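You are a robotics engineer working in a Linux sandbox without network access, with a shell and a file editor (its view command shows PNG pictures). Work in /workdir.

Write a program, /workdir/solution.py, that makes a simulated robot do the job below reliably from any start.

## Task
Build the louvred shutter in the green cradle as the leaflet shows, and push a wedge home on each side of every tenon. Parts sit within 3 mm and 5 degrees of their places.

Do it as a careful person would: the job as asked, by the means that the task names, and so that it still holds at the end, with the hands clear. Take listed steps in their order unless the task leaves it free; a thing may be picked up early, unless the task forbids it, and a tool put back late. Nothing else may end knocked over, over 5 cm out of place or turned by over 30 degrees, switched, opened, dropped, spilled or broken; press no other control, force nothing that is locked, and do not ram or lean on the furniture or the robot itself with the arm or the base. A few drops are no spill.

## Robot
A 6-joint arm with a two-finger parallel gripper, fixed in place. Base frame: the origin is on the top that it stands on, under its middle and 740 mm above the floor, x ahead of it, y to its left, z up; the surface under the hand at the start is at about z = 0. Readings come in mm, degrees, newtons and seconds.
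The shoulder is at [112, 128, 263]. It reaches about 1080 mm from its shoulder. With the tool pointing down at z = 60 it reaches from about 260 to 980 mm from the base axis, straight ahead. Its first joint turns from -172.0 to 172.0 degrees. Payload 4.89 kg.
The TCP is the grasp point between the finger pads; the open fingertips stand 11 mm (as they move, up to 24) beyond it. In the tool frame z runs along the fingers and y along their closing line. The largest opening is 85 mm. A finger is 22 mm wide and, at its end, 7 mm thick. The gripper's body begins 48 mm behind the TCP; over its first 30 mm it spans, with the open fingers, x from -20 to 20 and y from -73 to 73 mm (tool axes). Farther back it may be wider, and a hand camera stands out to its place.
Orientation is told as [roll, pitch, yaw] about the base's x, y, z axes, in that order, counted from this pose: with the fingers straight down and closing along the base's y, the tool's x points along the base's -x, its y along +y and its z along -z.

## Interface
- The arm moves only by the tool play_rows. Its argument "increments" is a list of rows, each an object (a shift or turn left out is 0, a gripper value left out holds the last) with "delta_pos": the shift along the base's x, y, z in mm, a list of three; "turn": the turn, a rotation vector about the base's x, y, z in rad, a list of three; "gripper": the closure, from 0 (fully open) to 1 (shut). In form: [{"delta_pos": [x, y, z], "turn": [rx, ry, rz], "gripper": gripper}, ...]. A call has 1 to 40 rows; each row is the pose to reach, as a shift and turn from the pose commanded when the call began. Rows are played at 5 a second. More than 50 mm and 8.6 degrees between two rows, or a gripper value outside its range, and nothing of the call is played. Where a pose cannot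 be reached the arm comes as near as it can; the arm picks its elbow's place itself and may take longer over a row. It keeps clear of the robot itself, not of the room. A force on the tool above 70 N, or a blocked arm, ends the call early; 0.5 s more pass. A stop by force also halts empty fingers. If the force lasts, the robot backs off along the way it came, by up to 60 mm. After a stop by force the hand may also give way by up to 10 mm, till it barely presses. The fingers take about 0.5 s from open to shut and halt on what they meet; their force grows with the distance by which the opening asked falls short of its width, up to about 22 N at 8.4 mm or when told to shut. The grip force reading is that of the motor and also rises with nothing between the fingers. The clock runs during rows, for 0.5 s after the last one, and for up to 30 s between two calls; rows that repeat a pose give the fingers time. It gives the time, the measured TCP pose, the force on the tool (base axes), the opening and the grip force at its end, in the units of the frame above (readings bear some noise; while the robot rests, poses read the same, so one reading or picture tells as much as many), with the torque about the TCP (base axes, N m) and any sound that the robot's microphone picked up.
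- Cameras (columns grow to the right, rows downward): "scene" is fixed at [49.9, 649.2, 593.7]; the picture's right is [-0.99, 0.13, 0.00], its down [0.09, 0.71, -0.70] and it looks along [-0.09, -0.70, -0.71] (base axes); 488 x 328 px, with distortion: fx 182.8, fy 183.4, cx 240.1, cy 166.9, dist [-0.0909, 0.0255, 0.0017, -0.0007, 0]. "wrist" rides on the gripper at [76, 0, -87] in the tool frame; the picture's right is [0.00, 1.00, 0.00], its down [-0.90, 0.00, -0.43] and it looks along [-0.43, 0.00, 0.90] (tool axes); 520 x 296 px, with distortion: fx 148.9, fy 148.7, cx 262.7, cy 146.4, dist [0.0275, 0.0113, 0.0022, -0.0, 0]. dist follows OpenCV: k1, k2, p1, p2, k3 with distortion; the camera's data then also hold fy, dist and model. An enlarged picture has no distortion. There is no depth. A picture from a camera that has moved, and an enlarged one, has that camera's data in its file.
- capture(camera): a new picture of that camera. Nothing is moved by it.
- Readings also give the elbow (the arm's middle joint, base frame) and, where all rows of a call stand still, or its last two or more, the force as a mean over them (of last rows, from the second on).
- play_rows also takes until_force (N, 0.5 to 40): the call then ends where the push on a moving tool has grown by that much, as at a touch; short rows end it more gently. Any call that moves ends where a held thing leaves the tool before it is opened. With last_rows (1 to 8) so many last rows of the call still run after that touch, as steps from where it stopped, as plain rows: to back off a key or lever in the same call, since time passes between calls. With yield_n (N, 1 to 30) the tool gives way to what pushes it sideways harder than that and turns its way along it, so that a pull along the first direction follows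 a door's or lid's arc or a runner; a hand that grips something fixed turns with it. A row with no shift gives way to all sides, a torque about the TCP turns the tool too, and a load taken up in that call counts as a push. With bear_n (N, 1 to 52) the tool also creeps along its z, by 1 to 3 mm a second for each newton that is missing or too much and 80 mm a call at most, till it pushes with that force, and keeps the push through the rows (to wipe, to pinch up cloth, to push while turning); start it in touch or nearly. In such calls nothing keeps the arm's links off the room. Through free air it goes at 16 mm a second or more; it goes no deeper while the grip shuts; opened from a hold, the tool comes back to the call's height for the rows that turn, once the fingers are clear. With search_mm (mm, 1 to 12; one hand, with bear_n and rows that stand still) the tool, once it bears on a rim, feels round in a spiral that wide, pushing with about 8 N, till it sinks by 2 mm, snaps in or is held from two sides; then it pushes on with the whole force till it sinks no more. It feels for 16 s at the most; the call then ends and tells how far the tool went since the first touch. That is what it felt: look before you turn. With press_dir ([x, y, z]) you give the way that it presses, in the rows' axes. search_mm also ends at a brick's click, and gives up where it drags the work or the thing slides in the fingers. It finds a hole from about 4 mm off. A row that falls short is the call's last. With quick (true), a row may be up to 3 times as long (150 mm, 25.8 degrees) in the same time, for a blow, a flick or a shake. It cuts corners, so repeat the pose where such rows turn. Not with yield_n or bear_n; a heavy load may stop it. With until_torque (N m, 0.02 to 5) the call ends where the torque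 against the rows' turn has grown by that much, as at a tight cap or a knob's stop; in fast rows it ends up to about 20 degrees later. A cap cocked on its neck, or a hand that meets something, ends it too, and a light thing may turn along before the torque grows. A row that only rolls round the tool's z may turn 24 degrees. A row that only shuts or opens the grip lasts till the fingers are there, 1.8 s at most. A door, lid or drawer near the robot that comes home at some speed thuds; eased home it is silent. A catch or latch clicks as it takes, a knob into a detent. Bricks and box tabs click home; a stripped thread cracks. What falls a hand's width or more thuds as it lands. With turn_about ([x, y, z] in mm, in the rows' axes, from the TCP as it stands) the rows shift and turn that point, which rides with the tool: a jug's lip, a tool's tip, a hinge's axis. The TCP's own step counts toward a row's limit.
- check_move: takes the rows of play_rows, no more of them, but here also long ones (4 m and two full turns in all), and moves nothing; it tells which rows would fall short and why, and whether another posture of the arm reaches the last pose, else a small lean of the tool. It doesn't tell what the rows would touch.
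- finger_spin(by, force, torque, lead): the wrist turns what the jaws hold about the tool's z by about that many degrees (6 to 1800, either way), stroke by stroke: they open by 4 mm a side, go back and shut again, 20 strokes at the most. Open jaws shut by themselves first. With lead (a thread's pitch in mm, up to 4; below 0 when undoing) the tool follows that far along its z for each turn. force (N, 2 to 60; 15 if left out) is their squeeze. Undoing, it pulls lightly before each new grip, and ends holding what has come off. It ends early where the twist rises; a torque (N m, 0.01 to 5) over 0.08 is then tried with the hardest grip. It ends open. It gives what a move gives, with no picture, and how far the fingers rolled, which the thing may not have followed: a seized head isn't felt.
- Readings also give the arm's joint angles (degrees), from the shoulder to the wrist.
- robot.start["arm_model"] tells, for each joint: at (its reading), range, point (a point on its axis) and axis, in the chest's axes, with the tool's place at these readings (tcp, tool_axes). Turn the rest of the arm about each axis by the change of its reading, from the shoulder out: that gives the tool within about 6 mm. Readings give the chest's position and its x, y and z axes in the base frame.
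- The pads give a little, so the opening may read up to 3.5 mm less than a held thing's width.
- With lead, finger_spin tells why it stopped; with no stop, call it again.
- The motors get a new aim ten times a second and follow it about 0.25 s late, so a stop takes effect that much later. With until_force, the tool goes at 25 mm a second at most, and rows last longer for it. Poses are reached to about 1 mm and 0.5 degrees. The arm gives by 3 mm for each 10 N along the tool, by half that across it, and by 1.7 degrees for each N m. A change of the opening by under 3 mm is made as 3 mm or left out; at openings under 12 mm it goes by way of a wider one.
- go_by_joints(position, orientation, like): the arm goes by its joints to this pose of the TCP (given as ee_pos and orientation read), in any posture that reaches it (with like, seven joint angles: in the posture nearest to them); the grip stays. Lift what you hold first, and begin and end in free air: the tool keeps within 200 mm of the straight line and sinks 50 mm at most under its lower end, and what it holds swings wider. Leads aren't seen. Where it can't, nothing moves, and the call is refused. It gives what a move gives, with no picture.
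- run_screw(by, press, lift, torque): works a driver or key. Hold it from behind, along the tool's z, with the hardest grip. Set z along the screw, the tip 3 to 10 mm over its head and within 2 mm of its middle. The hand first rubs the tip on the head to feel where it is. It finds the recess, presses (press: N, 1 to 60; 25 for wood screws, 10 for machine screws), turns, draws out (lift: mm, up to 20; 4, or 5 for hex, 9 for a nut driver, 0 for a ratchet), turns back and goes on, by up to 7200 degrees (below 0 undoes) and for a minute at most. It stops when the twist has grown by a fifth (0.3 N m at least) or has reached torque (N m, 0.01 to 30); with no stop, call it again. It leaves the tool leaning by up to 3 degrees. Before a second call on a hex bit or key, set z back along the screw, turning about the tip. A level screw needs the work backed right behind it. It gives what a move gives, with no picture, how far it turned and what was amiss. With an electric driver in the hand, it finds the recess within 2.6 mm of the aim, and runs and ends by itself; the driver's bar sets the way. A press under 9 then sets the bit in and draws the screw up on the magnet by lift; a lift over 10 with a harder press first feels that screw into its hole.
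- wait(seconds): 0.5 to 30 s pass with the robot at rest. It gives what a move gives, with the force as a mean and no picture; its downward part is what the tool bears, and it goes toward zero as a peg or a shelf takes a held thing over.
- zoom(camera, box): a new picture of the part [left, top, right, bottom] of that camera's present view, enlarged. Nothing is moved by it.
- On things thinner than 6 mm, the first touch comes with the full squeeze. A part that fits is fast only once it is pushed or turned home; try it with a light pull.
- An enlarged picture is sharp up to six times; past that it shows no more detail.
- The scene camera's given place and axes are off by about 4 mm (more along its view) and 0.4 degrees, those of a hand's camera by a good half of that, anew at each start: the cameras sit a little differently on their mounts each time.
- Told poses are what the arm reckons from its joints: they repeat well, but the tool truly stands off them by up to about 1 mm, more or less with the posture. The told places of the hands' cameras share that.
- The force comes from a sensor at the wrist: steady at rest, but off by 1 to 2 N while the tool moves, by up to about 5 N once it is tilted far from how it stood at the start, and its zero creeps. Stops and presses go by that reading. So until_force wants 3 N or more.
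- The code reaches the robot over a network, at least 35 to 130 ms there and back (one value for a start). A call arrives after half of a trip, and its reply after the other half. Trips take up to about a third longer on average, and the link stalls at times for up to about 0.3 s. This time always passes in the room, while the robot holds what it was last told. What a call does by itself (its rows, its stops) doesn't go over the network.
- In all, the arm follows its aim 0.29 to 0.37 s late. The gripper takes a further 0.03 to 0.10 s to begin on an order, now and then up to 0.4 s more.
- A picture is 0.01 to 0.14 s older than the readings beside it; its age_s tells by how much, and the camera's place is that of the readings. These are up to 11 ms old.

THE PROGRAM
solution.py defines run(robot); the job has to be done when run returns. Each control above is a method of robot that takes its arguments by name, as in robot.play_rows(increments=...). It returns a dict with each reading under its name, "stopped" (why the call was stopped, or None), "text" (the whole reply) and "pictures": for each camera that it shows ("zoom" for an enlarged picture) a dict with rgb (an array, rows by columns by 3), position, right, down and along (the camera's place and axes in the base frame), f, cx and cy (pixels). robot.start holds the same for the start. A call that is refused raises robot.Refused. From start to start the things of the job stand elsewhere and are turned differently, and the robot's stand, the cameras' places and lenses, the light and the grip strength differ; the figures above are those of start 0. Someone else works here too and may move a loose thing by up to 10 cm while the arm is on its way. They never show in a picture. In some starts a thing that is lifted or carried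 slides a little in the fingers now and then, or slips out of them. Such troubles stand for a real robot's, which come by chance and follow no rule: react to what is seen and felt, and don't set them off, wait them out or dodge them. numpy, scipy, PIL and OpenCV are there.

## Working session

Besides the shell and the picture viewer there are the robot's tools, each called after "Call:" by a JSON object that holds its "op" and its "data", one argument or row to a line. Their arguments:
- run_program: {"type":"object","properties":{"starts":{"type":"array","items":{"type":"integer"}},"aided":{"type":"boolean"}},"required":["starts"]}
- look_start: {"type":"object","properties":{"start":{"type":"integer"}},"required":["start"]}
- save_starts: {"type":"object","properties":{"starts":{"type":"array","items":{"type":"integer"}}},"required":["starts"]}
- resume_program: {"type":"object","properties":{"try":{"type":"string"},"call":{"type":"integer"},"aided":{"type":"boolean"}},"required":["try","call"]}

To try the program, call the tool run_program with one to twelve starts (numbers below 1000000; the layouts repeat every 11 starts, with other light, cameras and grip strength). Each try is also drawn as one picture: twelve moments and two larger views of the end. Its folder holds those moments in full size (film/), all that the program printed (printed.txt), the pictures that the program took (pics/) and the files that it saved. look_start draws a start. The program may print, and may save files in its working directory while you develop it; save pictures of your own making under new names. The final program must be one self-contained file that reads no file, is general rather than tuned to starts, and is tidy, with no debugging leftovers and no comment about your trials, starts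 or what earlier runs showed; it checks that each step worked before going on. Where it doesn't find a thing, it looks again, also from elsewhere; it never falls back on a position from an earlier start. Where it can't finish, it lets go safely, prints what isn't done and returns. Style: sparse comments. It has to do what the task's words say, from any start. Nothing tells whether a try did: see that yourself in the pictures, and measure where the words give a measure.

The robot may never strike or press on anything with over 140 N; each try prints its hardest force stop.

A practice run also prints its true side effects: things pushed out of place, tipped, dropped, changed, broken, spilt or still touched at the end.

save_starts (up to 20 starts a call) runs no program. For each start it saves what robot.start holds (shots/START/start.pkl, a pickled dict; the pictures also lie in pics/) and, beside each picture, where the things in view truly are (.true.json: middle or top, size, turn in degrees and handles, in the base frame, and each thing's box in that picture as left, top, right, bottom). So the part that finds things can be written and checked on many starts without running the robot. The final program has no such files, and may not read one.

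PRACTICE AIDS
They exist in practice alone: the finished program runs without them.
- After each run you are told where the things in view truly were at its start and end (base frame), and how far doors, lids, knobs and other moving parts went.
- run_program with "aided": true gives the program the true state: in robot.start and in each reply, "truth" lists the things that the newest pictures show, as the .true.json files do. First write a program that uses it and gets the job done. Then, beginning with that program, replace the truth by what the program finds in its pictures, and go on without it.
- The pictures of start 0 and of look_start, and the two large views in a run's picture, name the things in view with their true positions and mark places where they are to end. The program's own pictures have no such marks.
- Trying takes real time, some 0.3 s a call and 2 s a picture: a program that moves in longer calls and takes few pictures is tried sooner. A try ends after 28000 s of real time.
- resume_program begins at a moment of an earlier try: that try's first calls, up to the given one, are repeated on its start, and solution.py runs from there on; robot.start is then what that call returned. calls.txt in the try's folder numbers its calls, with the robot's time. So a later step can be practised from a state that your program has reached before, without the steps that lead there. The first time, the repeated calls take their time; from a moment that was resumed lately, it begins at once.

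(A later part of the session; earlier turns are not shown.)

```bash
cd /workdir; ls; ls dev; wc -l dev/a_geom.py dev/b_arm.py dev/c_kit.py dev/c_parts.py dev/d_fit.py dev/d_find.py dev/e_plan.py dev/e_scout.py dev/f_hand.py dev/g_job.py dev/y_dev.py dev/z_log.py; cat dev/mk.sh
```

```text
__pycache__
dev
mont.py
pics
runs
shots
solution.py
start0
tools_list.py
a_geom.py
b_arm.py
ba.py
bak47
base0.py
c_kit.py
c_parts.py
cal014.pkl
cal014b.pkl
case
ck.py
d_find.py
d_fit.py
dbg.py
dry.py
e1.py
e10.py
e11.py
e12.py
e13.py
e14.py
e15.py
e16.py
e17.py
e18.py
e19.py
e2.py
e20.py
e21.py
e22.py
e23.py
e24.py
e3.py
e4.py
e5.py
e6.py
e7.py
e8.py
e9.py
e_plan.py
e_scout.py
ed.py
f_hand.old
f_hand.py
fake.py
fin.py
g_job.old
g_job.py
insp.pkl
lg.py
lib.py
mk.sh
mo.py
mounts.pkl
off.py
replay.py
rp.py
sm.py
sol024.py
st.py
sv.py
t1.py
t10.py
t11.py
t12.py
t13.py
t14.py
t15.py
t16.py
t17.py
t18.py
t19.py
t2.py
t20.py
t21.py
t22.py
t23.py
t24.py
t25.py
t26.py
t27.py
t28.py
t29.py
t3.py
t30.py
t31.py
t32.py
t33.py
t34.py
t35.py
t36.py
t37.py
t38.py
t39.py
t4.py
t40.py
t41.py
t42.py
t43.py
t44.py
t45.py
t46.py
t47.py
t48.py
t49.py
t5.py
t50.py
t51.py
t52.py
t53.py
t54.py
t55.py
t56.py
t57.py
t58.py
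t59.py
t6.py
t60.py
t61.py
t62.py
t63.py
t64.py
t65.py
t66.py
t67.py
t68.py
t7.py
t8.py
t9.py
truths.py
w_world.py
worlds.pkl
y_dev.py
z_log.py
   246 dev/a_geom.py
   133 dev/b_arm.py
    64 dev/c_kit.py
   141 dev/c_parts.py
   151 dev/d_fit.py
   197 dev/d_find.py
   181 dev/e_plan.py
   251 dev/e_scout.py
   393 dev/f_hand.py
   325 dev/g_job.py
    19 dev/y_dev.py
    25 dev/z_log.py
  2126 total
#!/bin/bash
# mk.sh extra...  -> solution.py with logger
cd /workdir/dev; cat a_geom.py b_arm.py c_kit.py c_parts.py d_fit.py d_find.py e_plan.py e_scout.py f_hand.py g_job.py y_dev.py "$@" z_log.py > ../solution.py; python3 -m py_compile ../solution.py && echo built
```

```bash
cd /workdir/dev; cat f_hand.py
```

```text
# ---------------------------------------------------------------- picking and fitting parts


class Seat:
    """Where a part is let go: its pose on the first of the marks, how far it has sunk below the rim by then,
    the push that it takes, the offset from which it is first sighted, and how far it then drops by itself."""

    def __init__(self, marks, local, depth=0, push=0, hover=(0, 0, 0), drop=0):
        self.marks, self.base = marks, marks[0] if marks else None
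        self.local, self.depth, self.push, self.hover, self.drop = local, depth, push, vec(*hover), drop

    @property
    def T(self):
        return self.base.T @ self.local if self.base else self.local

    def both_ways(self):
        return [self, Seat(self.marks, self.local @ level(0, 0, 0, 180), self.depth, self.push, self.hover, self.drop)]


class Fitter(Scout):
    NUDGES = [(0, 0), (0, 0.9), (0, -0.9), (1.4, 0), (-1.4, 0), (0, 0), (0.9, 1.8), (-0.9, -1.8), (-2.4, 0.5), (2.4, -0.5)]

    def __init__(self, arm):
        super().__init__(arm)
        self.grasp, self.taken, self.failed = None, None, []

    def room_at(self, T, widths, obstacles, way):
        """The least slack of the hand at a pose and on the way out of it."""
        least = MARGIN
        for d in way:
            q = joints_for(shifted(T, d))
            for width in widths if not norm(d) else widths[:1]:
                least = min(least, self.slack(q, hand_boxes(width), obstacles))
                if least < 0.5:
                    return least
        return least

    def holds_of(self, part):
        """The grasps that can take the part as it lies: (cost, its pose, grasp, opening)."""
        obstacles, floor, found = self.obstacles(part), self.floor(part.shape, part.T), []
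        for turn, grasp in itertools.product(part.shape.turns, part.shape.grasps):
            T = part.T @ turn @ grasp.pick
            if T[2, 2] > -0.5 or abs((part.T @ grasp.tool)[2, 1]) > 0.3 or joints_for(T) is None:
                continue
            T = shifted(T, np.clip(floor + 1.2 - finger_boxes(grasp.width).at(T).corners()[..., 2].min(), 0, 2) * Z)
            for gap in (18, 9):
                way = [0 * Z, -15 * T[:3, 2], -45 * T[:3, 2], 30 * Z]
                room = self.room_at(T, (grasp.width + gap, grasp.width), obstacles, way)
                if room >= 0.5:
                    cost = grasp.cost + 18 - gap + 3 * max(0, 5 - room) + 20 * self.failed.count(grasp)
                    found.append((cost, part.T @ turn, grasp, grasp.width + gap))
                    break
        return sorted(found, key=lambda hold: hold[0])

    def choose(self, part, seats, holds):
        """The best hold that also serves one of the seats: (cost, hold, seat), or None."""
        obstacles, bulk, best = self.obstacles(part), self.bulk(part), (np.inf, None, None)
        for hold in holds:
            cost, T, grasp, _ = hold
            for rank, seat in enumerate(seats):
                if cost + rank / 4 >= best[0]:
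                    break
                tool = seat.T @ grasp.tool
                q = joints_for(tool)
                grazing = seat.base and tool[2, 0] < -0.75
                if q is None or grazing or tool[2, 2] > -0.5 or abs(tool[2, 1]) > 0.1:
                    continue
                way = [0 * Z, 20 * Z, (seat.depth + 30) * Z + seat.hover, 15 * Z - 40 * tool[:3, 2]]
                room = self.room_at(tool, (grasp.width + 9, grasp.width), obstacles, way)
                if room < 0.5:
                    continue
                low = part.shape.solid.at(seat.T).corners().reshape(-1, 3)
                low = low[low[:, 2] < low[:, 2].min() + 1] + (seat.depth + 4) * Z
                hidden = bulk.hide((tool @ LENS)[:3, 3] + (seat.depth + 4) * Z, low).mean()
                twist = abs(q[5] - joints_for(T @ grasp.pick)[5])
                total = cost + rank / 4 + 3 * max(0, 6 - room) + 25 * hidden + twist / 40
                if total < best[0]:
                    best = total, hold, seat
        return best if best[1] else None

    def shove_poses(self, part, d):
        """Ways to set a fingertip behind a lying part, just off its floor: (cost, the tool's pose, opening)."""
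        obstacles, poses = self.obstacles(part), []
        foot, across = vec(*part.place[:2], self.floor(part.shape, part.T) + 2), cross(Z, d)
        for lean, yaw, rolled in itertools.product([0] + both(15, 28, 40), (90, 270, 0, 180), (0, 1)):
            R = tool_turn(heading(d) + yaw, lean * (1 - rolled), lean * rolled)
            # Tips that point ahead would ride up on the part, so then the lower finger pushes alone.
            ahead = max(0, R[:, 2] @ d)
            opening = 11 / ahead if rolled and ahead > 0.1 else 0
            low = finger_boxes(opening).corners().reshape(-1, 3) @ R.T
            low = low[low[:, 2] < low[:, 2].min() + 0.1]
            for side in [0] + both(3, 6, 9)[:int(np.ptp(low @ across) / 3.5)] if lean or not rolled else []:
                T = pose(foot - low.mean(0) + side * across, R)
                while hand_boxes(opening).at(T).gap(part.solid, 5) < 4:
                    T = shifted(T, -2 * d)
                if self.room_at(T, [opening], obstacles, [0 * Z, 25 * Z]) >= 1:
                    poses.append((abs(lean) + abs(side) + ahead * (15 if rolled else 130), T, opening))
                    break
        return sorted(poses, key=lambda option: option[0])

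    def shoves(self, part):
        """Ways to push a lying part along, the best first: (the tool's first pose, opening, shift)."""
        obstacles, lifted, found = self.obstacles(part), shifted(part.T, 2 * Z), []
        bearing = heading(min(self.boards() + [self.cradle], key=lambda thing: norm(thing.place - part.place)).T[:3, 0])
        least = min(0.3, part.shape.solid.at(lifted).gap(obstacles, 1) - 0.3)
        for way in range(0, 360, 15):
            d, able = rot(Z, bearing + way) @ X, None
            for length in range(10, 151, 10):
                moved = part.shape.solid.at(shifted(lifted, length * d))
                if moved.gap(obstacles, 1) < least or np.ptp(tops_under(self.floors(), part.place + [0 * d, length * d])):
                    break
                able = self.shove_poses(part, d) if able is None else able
                while able and self.room_at(able[0][1], able[0][2:], obstacles, [(length + 5) * d, length * d + 25 * Z]) < 1:
                    able = able[1:]
                if able and length in (20, 30, 40, 60, 90, 120, 150):
                    found.append((able[0][0] + length / 3 - 2 * moved.gap(self.bulk(part), 15), *able[0][1:], length * d))
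        return [shove[1:] for shove in sorted(found, key=lambda shove: shove[0])]

    def line(self, goal, step, opening=None, **options):
        return self.arm.play(between(self.arm.aim, goal, step, 3), opening, **options)

    def rise(self, by, step, **options):
        return self.line(shifted(self.arm.aim, by * Z), step, **options)

    def touch(self, depth):
        """Feels downward; True if something was met."""
        self.rise(-depth, 1.5, until_force=4)
        return bool(self.arm.stopped)

    def bear(self, force, depth):
        """Pushes downward, giving way by the depth at most; True once the force is reached.

        The loaded arm gives outward too, so it is steered against that."""
        arm, start = self.arm, self.arm.T[:3, 3].copy()
        inward = 0.12 * unit((SHOULDER - start) * (1, 1, 0))
        for _ in range(16):
            drift = arm.T[:3, 3] - start
            if arm.force[2] > force or -drift[2] > depth:
                break
            way = inward * (arm.force[2] > 8 or force > 20 and drift[2] > -1) - Z
            step = np.clip((force - arm.force[2]) / 3, 2, 5) * way - 0.7 * np.clip(drift, -1, 1) * (1, 1, 0)
            if not self.line(shifted(arm.aim, step), 1.3):
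                return False
            self.st('bear ' + str((arm.T[:2, 3] - start[:2]).round(1)), start[2] - arm.T[2, 3])
        return arm.force[2] > force

    def feel_round(self):
        """Searches in a spiral for the hole on whose rim the held part stands."""
        arm = self.arm
        if arm.play([arm.aim] * 2, bear_n=10, search_mm=3, press_dir=[0, 0, -1]):
            arm.aim = shifted(arm.T, -GIVE * arm.force)

    def shove(self, part, first, opening, shift):
        arm, d = self.arm, unit(shift)
        self.travel(shifted(first, 25 * Z), opening)
        self.check_place(part)
        part.sure = False
        if self.line(shifted(first, 3 * Z), 5, until_force=4) and self.touch(9):
            self.st('shove floor', arm.T[2, 3] - first[2, 3])
            self.rise(1.2, 2)
            goal = shifted(arm.aim, shift + 5 * d)
            for k in range(6):
                if self.line(shifted(goal, 0.3 * k * Z), 4, until_force=8):
                    break
                self.st('shoved', (arm.T - first)[:3, 3] @ d)
            part.T = shifted(part.T, max(0, (arm.T - first)[:3, 3] @ d - 5) * d)
            self.line(shifted(arm.aim, 2 * Z - 3 * d), 4)
        self.rise(25, 8)

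    def check_place(self, part):
        """Makes sure, from where the hand is, that the part still lies as it did."""
        picture = self.arm.picture(part.solid.corners(), 1.3)
        fit = Fit(part.shape, part.T, [picture], resting(part.T, 2.5, 3, 0.1, 0.6), self.bulk(part))
        say('pre', part.name, fm(inv(part.T) @ fit.T), round(fit.support, 2), fit.count)
        if fit.count > 10 and (fit.support < 0.42 or apart(fit.T, part.T)[0] > 5):
            raise Lost(part, "is not where it was")
        part.T = fit.T

    def check_hold(self):
        if abs(self.arm.width + 1 - self.grasp.width) > 4.5 or self.arm.squeeze < 8:
            part, self.held = self.held, None
            part.T = self.arm.T @ self.grip
            raise Lost(part, "is not in the fingers")

    def reach_down(self, part, grasp, opening):
        """Brings the open fingers round the part; gives the tool's pose that belongs to the grasp."""
        arm, tool = self.arm, part.T @ grasp.pick
        lowest = [finger_boxes(width).at(tool).corners()[..., 2].min() for width in (opening, grasp.width)]
        floor = self.floor(part.shape, part.T)
        low = lowest[1] - floor < 3
        goal = shifted(tool, 2.5 * Z * low)
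        self.line(shifted(goal, -38 * tool[:3, 2]), 10)
        if not self.line(goal, 4, until_force=7):
            left = (goal[:3, 3] - arm.T[:3, 3]) @ tool[:3, 2]
            self.line(shifted(arm.T, Z if left < 2.5 else -45 * tool[:3, 2]), 10)
            if left >= 2.5:
                raise Lost(part, "is not where the fingers went")
        if low and self.touch(5.5 + lowest[0] - floor):
            # A thin part is taken with the fingertips just off the surface, whose height is felt.
            tool = shifted(tool, (arm.T[2, 3] - tool[2, 3] + lowest[0] - floor) * Z)
            self.st('floor', tool[2, 3] - goal[2, 3] + 2.5)
            self.rise(lowest[0] - lowest[1] + 1.0, 2)
        return tool

    def draw_clear(self):
        """Draws the held part sideways if it lies under something; True if it did."""
        aim, load = self.arm.aim, self.load().at(self.arm.aim)
        hand, obstacles = hand_boxes(self.arm.width) + self.load(), self.obstacles()
        overhang = Boxes.join(t.solid for t in self.things if t.shape is LEAFLET) + STAND
        if min(load.at(pose(d * Z)).gap(overhang, 5) for d in (20, 45)) > 2:
            return False
        options = []
        for reach, way in itertools.product((20, 35, 50, 70, 100), range(0, 360, 20)):
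            goal = shifted(aim, 12 * Z + reach * rot(Z, way) @ X)
            low, high = (self.slack(joints_for(shifted(goal, d * Z)), hand, obstacles) for d in (0, 30))
            if low > 5:
                options.append((np.clip(high, -30, 8) + low / 20 - reach / 15, goal))
        if options:
            self.rise(10, 3, until_force=8)
            self.line(max(options, key=lambda option: option[0])[1], 5, until_force=10)
        return bool(options)

    def pick(self, part, hold):
        arm = self.arm
        _, part.T, grasp, opening = hold
        tool = part.T @ grasp.pick
        self.failed.append(grasp)
        self.travel(shifted(tool, -45 * tool[:3, 2]), opening)
        self.failed.pop()
        self.check_place(part)
        self.failed.append(grasp)
        tool = self.reach_down(part, grasp, opening)
        self.st('down')
        arm.play([arm.aim] * 4, 0)
        self.st('shut')
        self.held, self.grasp = part, grasp
        off = inv(tool) @ arm.T
        self.grip = self.taken = inv(grasp.tool @ pose(off[:3, 3] * (1, 0, 1)))
        self.check_hold()
        self.failed.pop()
        if not self.draw_clear():
            self.rise(20, 4, until_force=14)
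        self.st('lift')
        self.check_hold()
        if self.slack(joints_for(shifted(arm.aim, 25 * Z)), hand_boxes(arm.width) + self.load(), self.obstacles()) > 1:
            self.rise(25, 12)
            self.check_hold()

    def find_held(self, picture, lenient):
        """Settles how the part sits in the fingers: as it was taken, unless it is seen to have slid."""
        part, shape = self.held, self.held.shape
        T, bulk = picture.tool @ self.taken, self.bulk()
        pads = T @ self.grasp.pads
        fit = Fit(shape, T, [picture], freedom(pads, (1.3, 1, 0), (0.5, 0.6 if shape is WEDGE else 2, 0.7)), bulk)
        loose = freedom(pads, (1.3 if shape in STILES else 4, 1, 4), (0.5, 4, 0.8))
        slid, fallen = (Fit(shape, shifted(T, -drop * Z), [picture], loose, bulk) for drop in (0, 11))
        if fallen.support > slid.support + 0.05 and shape is not WEDGE:
            slid = fallen
        say('  held', fm(inv(pads) @ fit.T @ inv(T) @ pads), round(fit.support, 2), fit.count, 'slid', fm(inv(pads) @ slid.T @ inv(T) @ pads), round(slid.support, 2))
        gain = slid.support - fit.support - 0.14 * (shape is WEDGE and not lenient)
        part.T = slid.T if gain > 0.025 else fit.T
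        self.grip = inv(picture.tool) @ part.T
        if gain > 0.1 and not lenient:
            self.taken = self.grip

    def sight(self, seat, goal, doubt=1.0, lenient=False):
        """Finds the held part and its base in one picture; gives the part's goal as that picture has it."""
        arm, part = self.arm, self.held
        self.check_hold()
        corners = part.shape.solid.at(arm.T @ self.grip).corners().reshape(-1, 3)
        mouth = apply(seat.T, part.shape.foot + seat.depth * Z + ring(30, 24, 0))
        picture = arm.picture(np.vstack([corners, mouth]))
        self.find_held(picture, lenient)
        if not seat.base:
            return goal
        marks, frame = Shape(), goal @ inv(seat.local)
        for thing in seat.marks:
            marks.include(thing.shape, inv(seat.base.T) @ thing.T)
        # Seen lengthwise, the edges of the cradle's ends lie too close together to be told apart.
        twists = freedom(goal, (doubt * (seat.base is not self.cradle), doubt, part.shape is WEDGE), (0, 0, 0.2 * doubt))
        fit = Fit(marks, frame, [picture], twists, self.bulk(*seat.marks) + part.solid, doubt >= 1)
        say('  base', fm(inv(seat.T) @ fit.T @ seat.local), round(fit.support, 2), fit.count)
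        return fit.T @ seat.local if fit.support > 0.5 and fit.count > 15 else goal

    def servo(self, goal):
        """Brings the held part's foot to the goal. The joints stick, so each try takes a short run-up."""
        arm, foot = self.arm, self.held.shape.foot
        tool, long = goal @ inv(self.grip), self.held.shape in STILES
        side = unit(cross(Z, tool[:3, 3] - SHOULDER))
        askew = turned(tool, rot(Z, 1.5 * long), goal[:3, 3])
        for k in range(5):
            arm.play([shifted(askew, 2 * (-1) ** k * side + 3 * Z)] * 2 + [tool])
            miss = apply(goal, foot) - apply(arm.T @ self.grip, foot)
            twist = long * np.degrees(log_rot(tool[:3, :3] @ arm.T[:3, :3].T)[2])
            say('  servo', miss, round(twist, 2), round(apart(arm.T, tool)[1], 2))
            if max(norm(miss[:2]), 2 * abs(twist)) < 0.3 + 0.05 * k and abs(miss[2]) < 1 or arm.force[2] > 3.5:
                break
            arm.aim = shifted(turned(arm.aim, rot(Z, -0.55 * twist), goal[:3, 3]), -miss * (0.5 if norm(miss) < 1.2 else 0.9))

    def height_over(self, goal):
        foot = self.held.shape.foot
        return (apply(self.arm.T @ self.grip, foot) - apply(goal, foot))[2]

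    def insert(self, seat):
        """Lines the held part up by sight and lowers it by feel; where it meets the rim, it tries anew."""
        arm, part = self.arm, self.held
        hover = shifted(seat.T, (seat.depth + 30) * Z + seat.hover)
        self.travel(hover @ inv(self.grip))
        for k, nudge in enumerate(self.NUDGES):
            if k == 0 or part.shape is WEDGE:
                self.line(hover @ inv(self.grip), 12)
                goal = self.sight(seat, seat.T, lenient=k in (3, 5, 7))
                if seat.hover[2]:
                    self.servo(shifted(goal, (seat.depth + 24 + seat.hover[2]) * Z))
                self.line(shifted(goal, (seat.depth + 6) * Z) @ inv(self.grip), 5, until_force=4)
            if part.shape is not WEDGE:
                goal = self.sight(seat, goal, 0.4)
            if self.height_over(goal) < seat.depth + 8 and not arm.stopped or k:
                self.servo(shifted(goal @ pose((*nudge, 0)), (seat.depth + 3) * Z))
                self.line(shifted(arm.aim, -9 * Z), 1.2, until_force=4)
            above = self.height_over(goal) - seat.depth
            self.st('rim', above)
            if -4 < above < 9 and part.shape not in STILES:
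                if not -1.5 < above < 1:
                    # The foot stands on the rim, which tells how far the part has slid in the fingers.
                    self.grip = self.taken = self.grip @ pose((0, 0, np.clip(above, -1, 0.5) - above))
                if part.shape is not WEDGE:
                    self.feel_round()
                    self.st('search', self.height_over(goal) - seat.depth)
            if self.height_over(goal) < seat.depth - 4 and self.press_in(seat, goal):
                part.T = shifted(seat.T, -seat.drop * Z)
                return
            self.line(shifted(arm.T, max(4, seat.depth + 5 - self.height_over(goal)) * Z), 3)
        raise Trouble(f"the {part.name} does not go in")

    def press_in(self, seat, goal):
        if self.height_over(goal) > 0.5:
            self.rise(-self.height_over(goal), 2, until_force=6)
        self.st('in', self.height_over(goal))
        if seat.push:
            self.bear(seat.push, max(0, self.height_over(goal)) + 4)
        self.check_hold()
        return self.height_over(goal) < {UPPER: 2.5, WEDGE: 3.5}.get(self.held.shape, 4.5)

    def set_down(self, seat):
        arm, part = self.arm, self.held
        self.travel(shifted(seat.T, 30 * Z) @ inv(self.grip))
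        self.sight(seat, seat.T)
        self.line(shifted(seat.T, 6 * Z) @ inv(self.grip), 5, until_force=5)
        self.touch(16)
        self.st('set', self.height_over(seat.T))
        part.T = seat.T

    def release(self):
        arm = self.arm
        self.rise(arm.T[2, 3] - arm.aim[2, 3] + 0.3, 2)
        self.st('ease')
        arm.play([arm.aim] * 3, self.grasp.width + 9)
        self.held = None
        self.line(shifted(arm.aim, -16 * arm.aim[:3, 2]), 5)
        self.line(shifted(arm.aim, -24 * arm.aim[:3, 2] + 15 * Z), 15)

    def tip_poses(self, top):
        """The tool's poses with the shut fingertips on a point of the shutter, the best first."""
        obstacles, options = self.obstacles(), []
        for yaw, pitch in itertools.product(range(0, 360, 90), [0] + both(8, 16)):
            R = tool_turn(heading(self.cradle.T[:3, 0]) + yaw, pitch)
            T = pose(top - tip_reach(0) * R[:, 2] + 6 * abs(R[2, 0]) * Z, R)
            if self.room_at(T, [0], obstacles, [12 * Z, 30 * Z]) > 4:
                twist = abs(joints_for(shifted(T, 12 * Z))[5] - self.arm.q[5])
                options.append((abs(pitch) + 4 * (yaw % 180 == 0) + twist / 60, T))
        if not options:
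            raise Trouble("no room to press")
        return [T for _, T in sorted(options, key=lambda option: option[0])]

    def press(self, top, force, unless_below=-np.inf):
        """Presses on a point with the shut fingertips; gives how far above the point they are then stopped."""
        arm = self.arm
        for T in self.tip_poses(top)[:3]:
            self.travel(shifted(T, 22 * Z), 0)
            height = arm.T[2, 3] - T[2, 3] if self.touch(30) else None
            self.st('touch', height)
            done = height is None or height < unless_below or self.bear(force, 18)
            if done and arm.force[2] > 10:
                self.line(shifted(arm.T, 4 * Z), 4)
                height = arm.T[2, 3] - T[2, 3] if self.touch(9) else None
                self.st('retouch', height)
            self.line(shifted(T, 24 * Z), 10)
            if done:
                return height
        raise Trouble("the push could not be made")
```

```bash
cd /workdir/dev; cat g_job.py; cat y_dev.py z_log.py
```

```text
# ---------------------------------------------------------------- the job


STEPS = ([(LOWER, 0)] + [(SLAT, x) for x in SLOTS] + [(RAIL, x) for x in MORTISES] + [(UPPER, 0)]
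         + [(WEDGE, x + side) for x in MORTISES for side in both(13.6)])


def off_reach(p):
    return abs(norm((p - SHOULDER)[:2]) - 545)


class Builder(Fitter):
    def __init__(self, arm):
        super().__init__(arm)
        self.done, self.driven = {}, set()
        self.felt, self.push = 0.0, 50

    def spots(self, part):
        """Free level places on the table and the boards, the handiest first."""
        bulk, found = self.bulk(part) + STAND, []
        for x, y in itertools.product(range(-560, 561, 40), range(-240, 121, 40)):
            p = apply(self.site, (x, y, 0))
            room = Boxes([p + 101 * Z], [self.cradle.T[:3, :3]], [(50, 50, 100)]).gap(bulk, 2) > 0
            if room and off_reach(p) < 215:
                found.append((off_reach(p) + norm(p - part.place) / 4, p))
        spots = []
        for _, p in sorted(found, key=lambda spot: spot[0]):
            if all(norm(p - spot) > 70 for spot in spots):
                spots.append(p)
        return spots[:10]

    def rests(self, part, upright):
        """Seats in which a part can wait to be taken anew."""
        if upright and part.shape in (SLAT, WEDGE):
            boards = self.loose(SLAT_BOARD)
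            if part.shape is SLAT:
                seats = [Seat(boards, level(x, y, BOARD + 55.5), 14, 8) for x, y in SLAT_PLACES]
            else:
                seats = [Seat(boards, level(x, y, BOARD + 20, 90), 11, drop=3) for x, y in WEDGE_PLACES]
            return [way for seat in seats for way in seat.both_ways()
                    if all(norm(t.place - seat.T[:3, 3]) > 25 for t in self.loose(part.shape))]
        ways = [part.T[:3, :3]] if not upright else [rot(Y, end) for end in both(90)] if part.rolled else [np.eye(3)]
        seats = [Seat([], self.at_rest(part.shape, pose(p, rot(Z, yaw) @ R)))
                 for p in self.spots(part) for yaw in range(0, 360, 30) for R in ways]
        bulk = self.bulk(part)
        return [seat for seat in seats if part.shape.solid.at(shifted(seat.T, 2 * Z)).gap(bulk, 2) > 1]

    def plan(self, part, seat, relays=2):
        """The first move that brings the part towards the seat: (cost, hold, seat), or None."""
        holds = self.holds_of(part)
        move = self.choose(part, seat.both_ways(), holds)
        if move or not holds:
            return move and (move[0] - 2 * holds[0][0], *move[1:])
        for upright, further in [(True, 0)] * (relays > 0) + [(False, 0), (False, 1)] * (relays > 1):
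            rests = self.rests(part, upright)
            for _ in range(8 if upright and not part.rolled else 40):
                move = self.choose(part, rests, holds)
                if not move:
                    break
                was, part.T = part.T, move[2].T
                onward = self.plan(part, seat, further)
                part.T = was
                if onward:
                    return move
                rests.remove(move[2])
        return None

    def next_move(self, shape, seat):
        """The handiest part and what to do with it: (part, hold, seat), or None."""
        for relays in (0, 2):
            moves = [(move, part) for part in self.loose(shape) for move in [self.plan(part, seat, relays)] if move]
            if moves:
                (_, hold, target), part = min(moves, key=lambda move: move[0][0])
                return part, hold, target
        return None

    def next_shove(self, shape, seat):
        """A push after which one of the parts can be taken, else one that brings it nearer to mid-reach."""
        best = (10, None)
        for part in self.loose(shape):
            was = part.T
            for shove in self.shoves(part) if part.lies else []:
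                part.T = shifted(was, shove[-1])
                onward, gain = self.plan(part, seat), off_reach(was[:3, 3]) - off_reach(part.place)
                part.T = was
                if onward:
                    return part, *shove
                if gain > best[0]:
                    best = gain, (part, *shove)
        if not best[1]:
            part.known = False
            raise Lost(part, "cannot be reached")
        return best[1]

    def place(self, seat):
        part = self.held
        if seat.base:
            self.insert(seat)
        else:
            self.set_down(seat)
        part.sure = part.shape in STILES or bool(seat.base) and not seat.drop
        self.release()

    def put_away(self):
        """Sets the held part down somewhere safe."""
        part = self.held
        self.check_hold()
        part.T = self.arm.T @ self.grip
        for rests in (self.rests(part, upright=True), self.rests(part, upright=False)):
            move = self.choose(part, rests, [(0, part.T, self.grasp, 0)])
            if move:
                try:
                    return self.place(move[2])
                except Lost:
                    raise
                except Trouble:
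                    self.check_hold()
        self.touch(self.arm.T[2, 3])
        part.T = self.arm.T @ self.grip
        self.release()
        raise Lost(part, "had to be let go")

    def on_shutter(self, stile):
        """Looks whether the upper stile lies on the shutter, more or less far down."""
        seat = self.seat(STEPS.index((UPPER, 0))).T
        stile.T = shifted(seat, 17 * Z)
        pictures = [self.close_up(stile, slant) for slant in (0.35, 0.9)]
        fits = [Fit(UPPER, shifted(seat, z * Z), pictures, resting(shifted(seat, z * Z), 3, 1, 4, 1.5), self.bulk(stile))
                for z in (4, 17, 31)]
        fit = max(fits, key=lambda fit: fit.support)
        say('on shutter', [round(f.support, 2) for f in fits], fm(inv(seat) @ fit.T))
        stile.T, stile.sure = fit.T, True
        return fit.support > 0.6

    def retrieve(self, part):
        """Forgets a part and searches for it, keeping above the stretch where it may be."""
        arm, reach = self.arm, 110 + part.shape.size
        arm.play([arm.aim] * 3, min(FULL_OPENING, arm.width + 10) if not arm.opening else None)
        if part.shape is UPPER and part.place[2] > 100 and norm((part.place - self.cradle.place)[:2]) < 100:
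            if self.on_shutter(part):
                return
        self.things.remove(part)
        if part.known:
            self.last_lost[part.shape] = part.place
        else:
            self.decoys[part.shape].append(part.place)
        near = self.last_lost.get(part.shape, part.place)
        self.unseen = Boxes.spans((-reach, reach, -reach, reach, 0, BOARD + 2 * min(part.shape.size, 67)))
        self.unseen = self.unseen.at(level(*near[:2], 0))
        try:
            self.seek(part.shape, near)
        finally:
            self.unseen = Boxes()

    def confirm(self, part):
        """Makes sure by sight that a part stays in its seat; in doubt, from a second side too."""
        twists = resting(part.T, 1, 0.5 + 40 / part.shape.size, 3 * (part.shape is WEDGE), 40 / part.shape.size)
        pictures = []
        for support, shift in ((0.56, 3.5), (0.48, 8)):
            pictures.append(self.close_up(part, 0.9) if pictures else self.arm.picture(part.solid.grown(4).corners()))
            fit = Fit(part.shape, part.T, pictures, twists, self.bulk(part))
            say('after', fm(inv(part.T) @ fit.T), round(fit.support, 2), fit.count)
            if fit.support > support and apart(fit.T, part.T)[0] < shift and norm((fit.T - part.T)[:2, 3]) < 3:
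                return
        raise Lost(part, "did not stay in its place")

    def advance(self, shape, seat):
        """Moves one part nearer to the seat; gives the part once it is in there."""
        if not self.loose(shape):
            self.seek(shape, self.last_lost.get(shape, self.cradle.place))
        if not self.loose(shape):
            raise Trouble(f"no {NAMES[shape]} is to be found")
        for part in self.loose(shape):
            if not part.sure:
                self.inspect(part)
        move = self.next_move(shape, seat)
        if not move:
            part, first, opening, shift = self.next_shove(shape, seat)
            say('== drag', part.place.round(), shift.round(), round(angle(first[:3, 2], -Z)), 'call', len(LOG._log))
            return self.shove(part, first, opening, shift)
        part, hold, target = move
        say('== grasp', part.name, part.place.round(), round(hold[0], 1), hold[2].lean, hold[2].skew, hold[2].width, hold[2].pads[:3, 3].round(), 'to', target.T[:3, 3].round(), 'call', len(LOG._log))
        self.pick(part, hold)
        self.place(target)
        if target.base is not seat.base:
            return None
        part.T = shifted(seat.T, -seat.drop * Z)
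        self.confirm(part)
        return part

    def fill(self, shape, seat):
        """Puts a part into the seat, getting over what goes wrong on the way."""
        troubles = 0
        for _ in range(24):
            try:
                if self.held:
                    self.put_away()
                part = self.advance(shape, seat)
                if part:
                    part.seat = seat
                    return part
            except Trouble as trouble:
                say('!!', repr(trouble), 'call', len(LOG._log), self.arm.stopped)
                troubles += 1 if self.loose(shape) else 5
                if troubles > 9:
                    raise
                if isinstance(trouble, Lost):
                    self.retrieve(trouble.part)
        raise Trouble(f"the {NAMES[shape]} could not be brought to its place")

    def seat(self, step):
        shape, x = STEPS[step]
        if shape is LOWER:
            return Seat([self.cradle], level(0, 0, PLATE + 15), 18, 12)
        marks = [self.done[0], self.cradle]
        if shape is SLAT:
            return Seat(marks, level(x, 0, 56.5, 45), 14, 8, self.cradle.T[:3, :3] @ vec(14, -14, 0))
        if shape is RAIL:
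            return Seat(marks, level(x, 0, 68.5), 13, 12, (0, 0, 80))
        if shape is UPPER:
            return Seat(marks, level(0, 0, 120), 30, 25)
        return Seat([self.done[STEPS.index((UPPER, 0))]], level(x, 0, 21), 11, drop=7)

    def settle(self, stile):
        """Measures where a stile has come to lie; True if it is all the way down."""
        picture = self.look(stile.solid.corners(), 200, but=[stile])
        fit = Fit(stile.shape, stile.T, [picture], resting(stile.T, 1, 0.3), self.bulk(stile))
        say('stile', fm(inv(self.cradle.T) @ fit.T), round(fit.support, 2))
        if fit.support > 0.45:
            stile.T = fit.T
        if stile.shape is LOWER:
            # The cradle is loose, and may have given way to the stile.
            off = apply(inv(self.cradle.T), stile.place) * (1, 1, 0)
            self.cradle.T = self.cradle.T @ pose(off - np.clip(off, -0.7, 0.7))
            return fit.support > 0.45
        heights = self.feel_level(stile, 0.3)
        if max(heights) > 2 or np.ptp(heights) > 1.5:
            return False
        self.felt = min(heights)
        return True

    def feel_level(self, stile, limit):
        """The upper stile's height near both ends, after pressing it down where it is above the limit."""
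        heights = [self.press(apply(stile.T, (x, 0, 15)), 25, unless_below=limit) for x in both(90)]
        return [np.inf if height is None else height for height in heights]

    def take_back(self, step):
        part = self.done.pop(step)
        part.seat, part.sure = None, False
        return part

    def lies_flat(self):
        """Feels whether pushing the wedges has lifted the upper stile; if so, it is pressed down for a new round."""
        stile = self.done[STEPS.index((UPPER, 0))]
        if max(self.feel_level(stile, np.inf)) < self.felt + 1.5:
            return True
        say('!! lifted')
        self.feel_level(stile, -np.inf)
        self.driven.clear()
        self.push = 25
        return False

    def drive(self, step):
        """Pushes a wedge home and feels that it stands no higher than a tight wedge does."""
        height = self.press(apply(self.done[step].seat.T, (0, 0, 10)), self.push)
        if height is None:
            self.retrieve(self.take_back(step))
        elif height < self.felt + 2.5:
            self.driven.add(step)
        elif self.lies_flat():
            self.take_back(step)

    def assemble(self):
        for _ in range(len(STEPS) + 5 * KIT[WEDGE]):
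            save_state(self)
            free = [step for step in range(len(STEPS)) if step not in self.done]
            slack = [step for step, part in self.done.items() if part.shape is WEDGE and step not in self.driven]
            if free:
                self.done[free[0]] = part = self.fill(STEPS[free[0]][0], self.seat(free[0]))
                if part.shape in STILES and not self.settle(part):
                    say('!! not settled')
                    self.take_back(free[0])
            elif slack:
                self.drive(slack[0])
            elif self.lies_flat():
                return
        raise Trouble("the parts do not stay home")

    def build(self):
        self.find_site()
        self.survey()
        self.assemble()

    def withdraw(self):
        """Lets go of what is held and lifts the hand clear."""
        try:
            if self.held:
                self.put_away()
        except Trouble:
            pass
        for rise in (90, 50):
            goal = shifted(self.arm.aim, rise * Z)
            if self.route(goal, self.arm.width) is not None:
                self.travel(goal)
                break

    def undone(self):
        left = [NAMES[shape] for step, (shape, _) in enumerate(STEPS) if step not in self.done]
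        notes = [f"{left.count(name)} x {name} not fitted" for name in dict.fromkeys(left)]
        return notes + [f"{KIT[WEDGE] - len(self.driven)} x wedge not pushed home"] * (len(self.driven) < KIT[WEDGE])


def run(robot):
    builder = Builder(Arm(robot))
    try:
        builder.build()
    except Exception as trouble:
        say('!! END', __import__('traceback').format_exc())
        print("Stopped:", trouble)
    try:
        builder.withdraw()
    except Exception as trouble:
        say('!! END', __import__('traceback').format_exc())
        print("The hand could not withdraw:", trouble)
    print("Not done: " + "; ".join(builder.undone()) if builder.undone() else "The shutter is built and wedged.")
np.set_printoptions(precision=2,suppress=True,linewidth=200)
import pickle,os
OUT=open('notes.txt','w')
def say(*a): print(*a,file=OUT,flush=True)
def fm(T): return f"{T[:3,3].round(1)}{np.degrees(log_rot(T[:3,:3])).round(1)}".replace('  ',' ').replace('  ',' ')
def _st(s,tag,h=None):
    a=s.arm; say('   ',tag,'' if h is None else f'h={h:.1f}','t',round(a.time),'aim-p',(a.aim[:3,3]-a.T[:3,3]).round(1),'F',a.force,'w',a.width,str(a.stopped or '')[:40],a.sound)
Pilot.st=_st
def save_state(p):
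    a=p.arm; names={id(v):k for k,v in globals().items() if isinstance(v,Shape) and k.isupper()}; steps={id(t):k for k,t in p.done.items()}
    pickle.dump(dict(site=p.site,driven=p.driven,felt=p.felt,cast=p.cast,mount=a.mount,bias=a.bias,lens=a.lens,aim=a.aim,opening=a.opening,things=[(t.name,names[id(t.shape)],t.T,t.sure,steps.get(id(t))) for t in p.things]),open(f'state_{len(LOG._log)-1+globals().get("CALL0",0)}.pkl','wb'))
    say('-- state',len(LOG._log)-1+globals().get("CALL0",0),'done',len(p.done))
def load_state(robot,path):
    global CALL0
    CALL0=int(path.split('_')[-1][:-4]); st=pickle.load(open(path,'rb')); a=Arm.__new__(Arm); a.robot=robot; a.mount,a.bias,a.lens,a.aim,a.opening=(st[k] for k in ('mount','bias','lens','aim','opening')); a.wait(0.5)
    p=Builder(a); p.things=[Thing(globals()[s],T) for n,s,T,_,_ in st['things']]; p.cast=st['cast']; p.cradle=p.things[0]; p.site=st['site']; p.room=ROOM.at(p.site); p.driven=st['driven']; p.felt=st.get('felt',-1.3)
    for t,x in zip(p.things,st['things']): t.sure=x[3]
    for k,t in sorted((x[4],t) for t,x in zip(p.things,st['things']) if x[4] is not None): t.seat=p.seat(k); p.done[k]=t
    return p


# ---- dev only
import pickle as _pickle, time as _time
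class _Logged:
    def __init__(s,robot):
        s._r=robot; s.start=robot.start; s.Refused=robot.Refused; s._log=[('start',{},robot.start)]; s._n=0
    def __getattr__(s,name):
        def call(**kw):
            try: r=getattr(s._r,name)(**kw)
            except s.Refused as e:
                s._log.append((name,kw,str(e))); raise
            c=dict(r); c['pictures']={k:{a:b for a,b in v.items() if a!='rgb'} for k,v in r.get('pictures',{}).items()}
            s._log.append((name,kw,c)); return r
        return call
_read=Arm.read
def _rd(s,r):
    _read(s,r); s.time=r.get('time_s'); t=r.get('text',''); i=t.lower().find('sound'); s.sound=t[i:i+60] if i>=0 else ''
Arm.read=_rd
_run=run
def run(robot):
    global LOG
    LOG=r=_Logged(robot)
    try: _run(r)
    finally: _pickle.dump(r._log,open('log.pkl','wb'))
```

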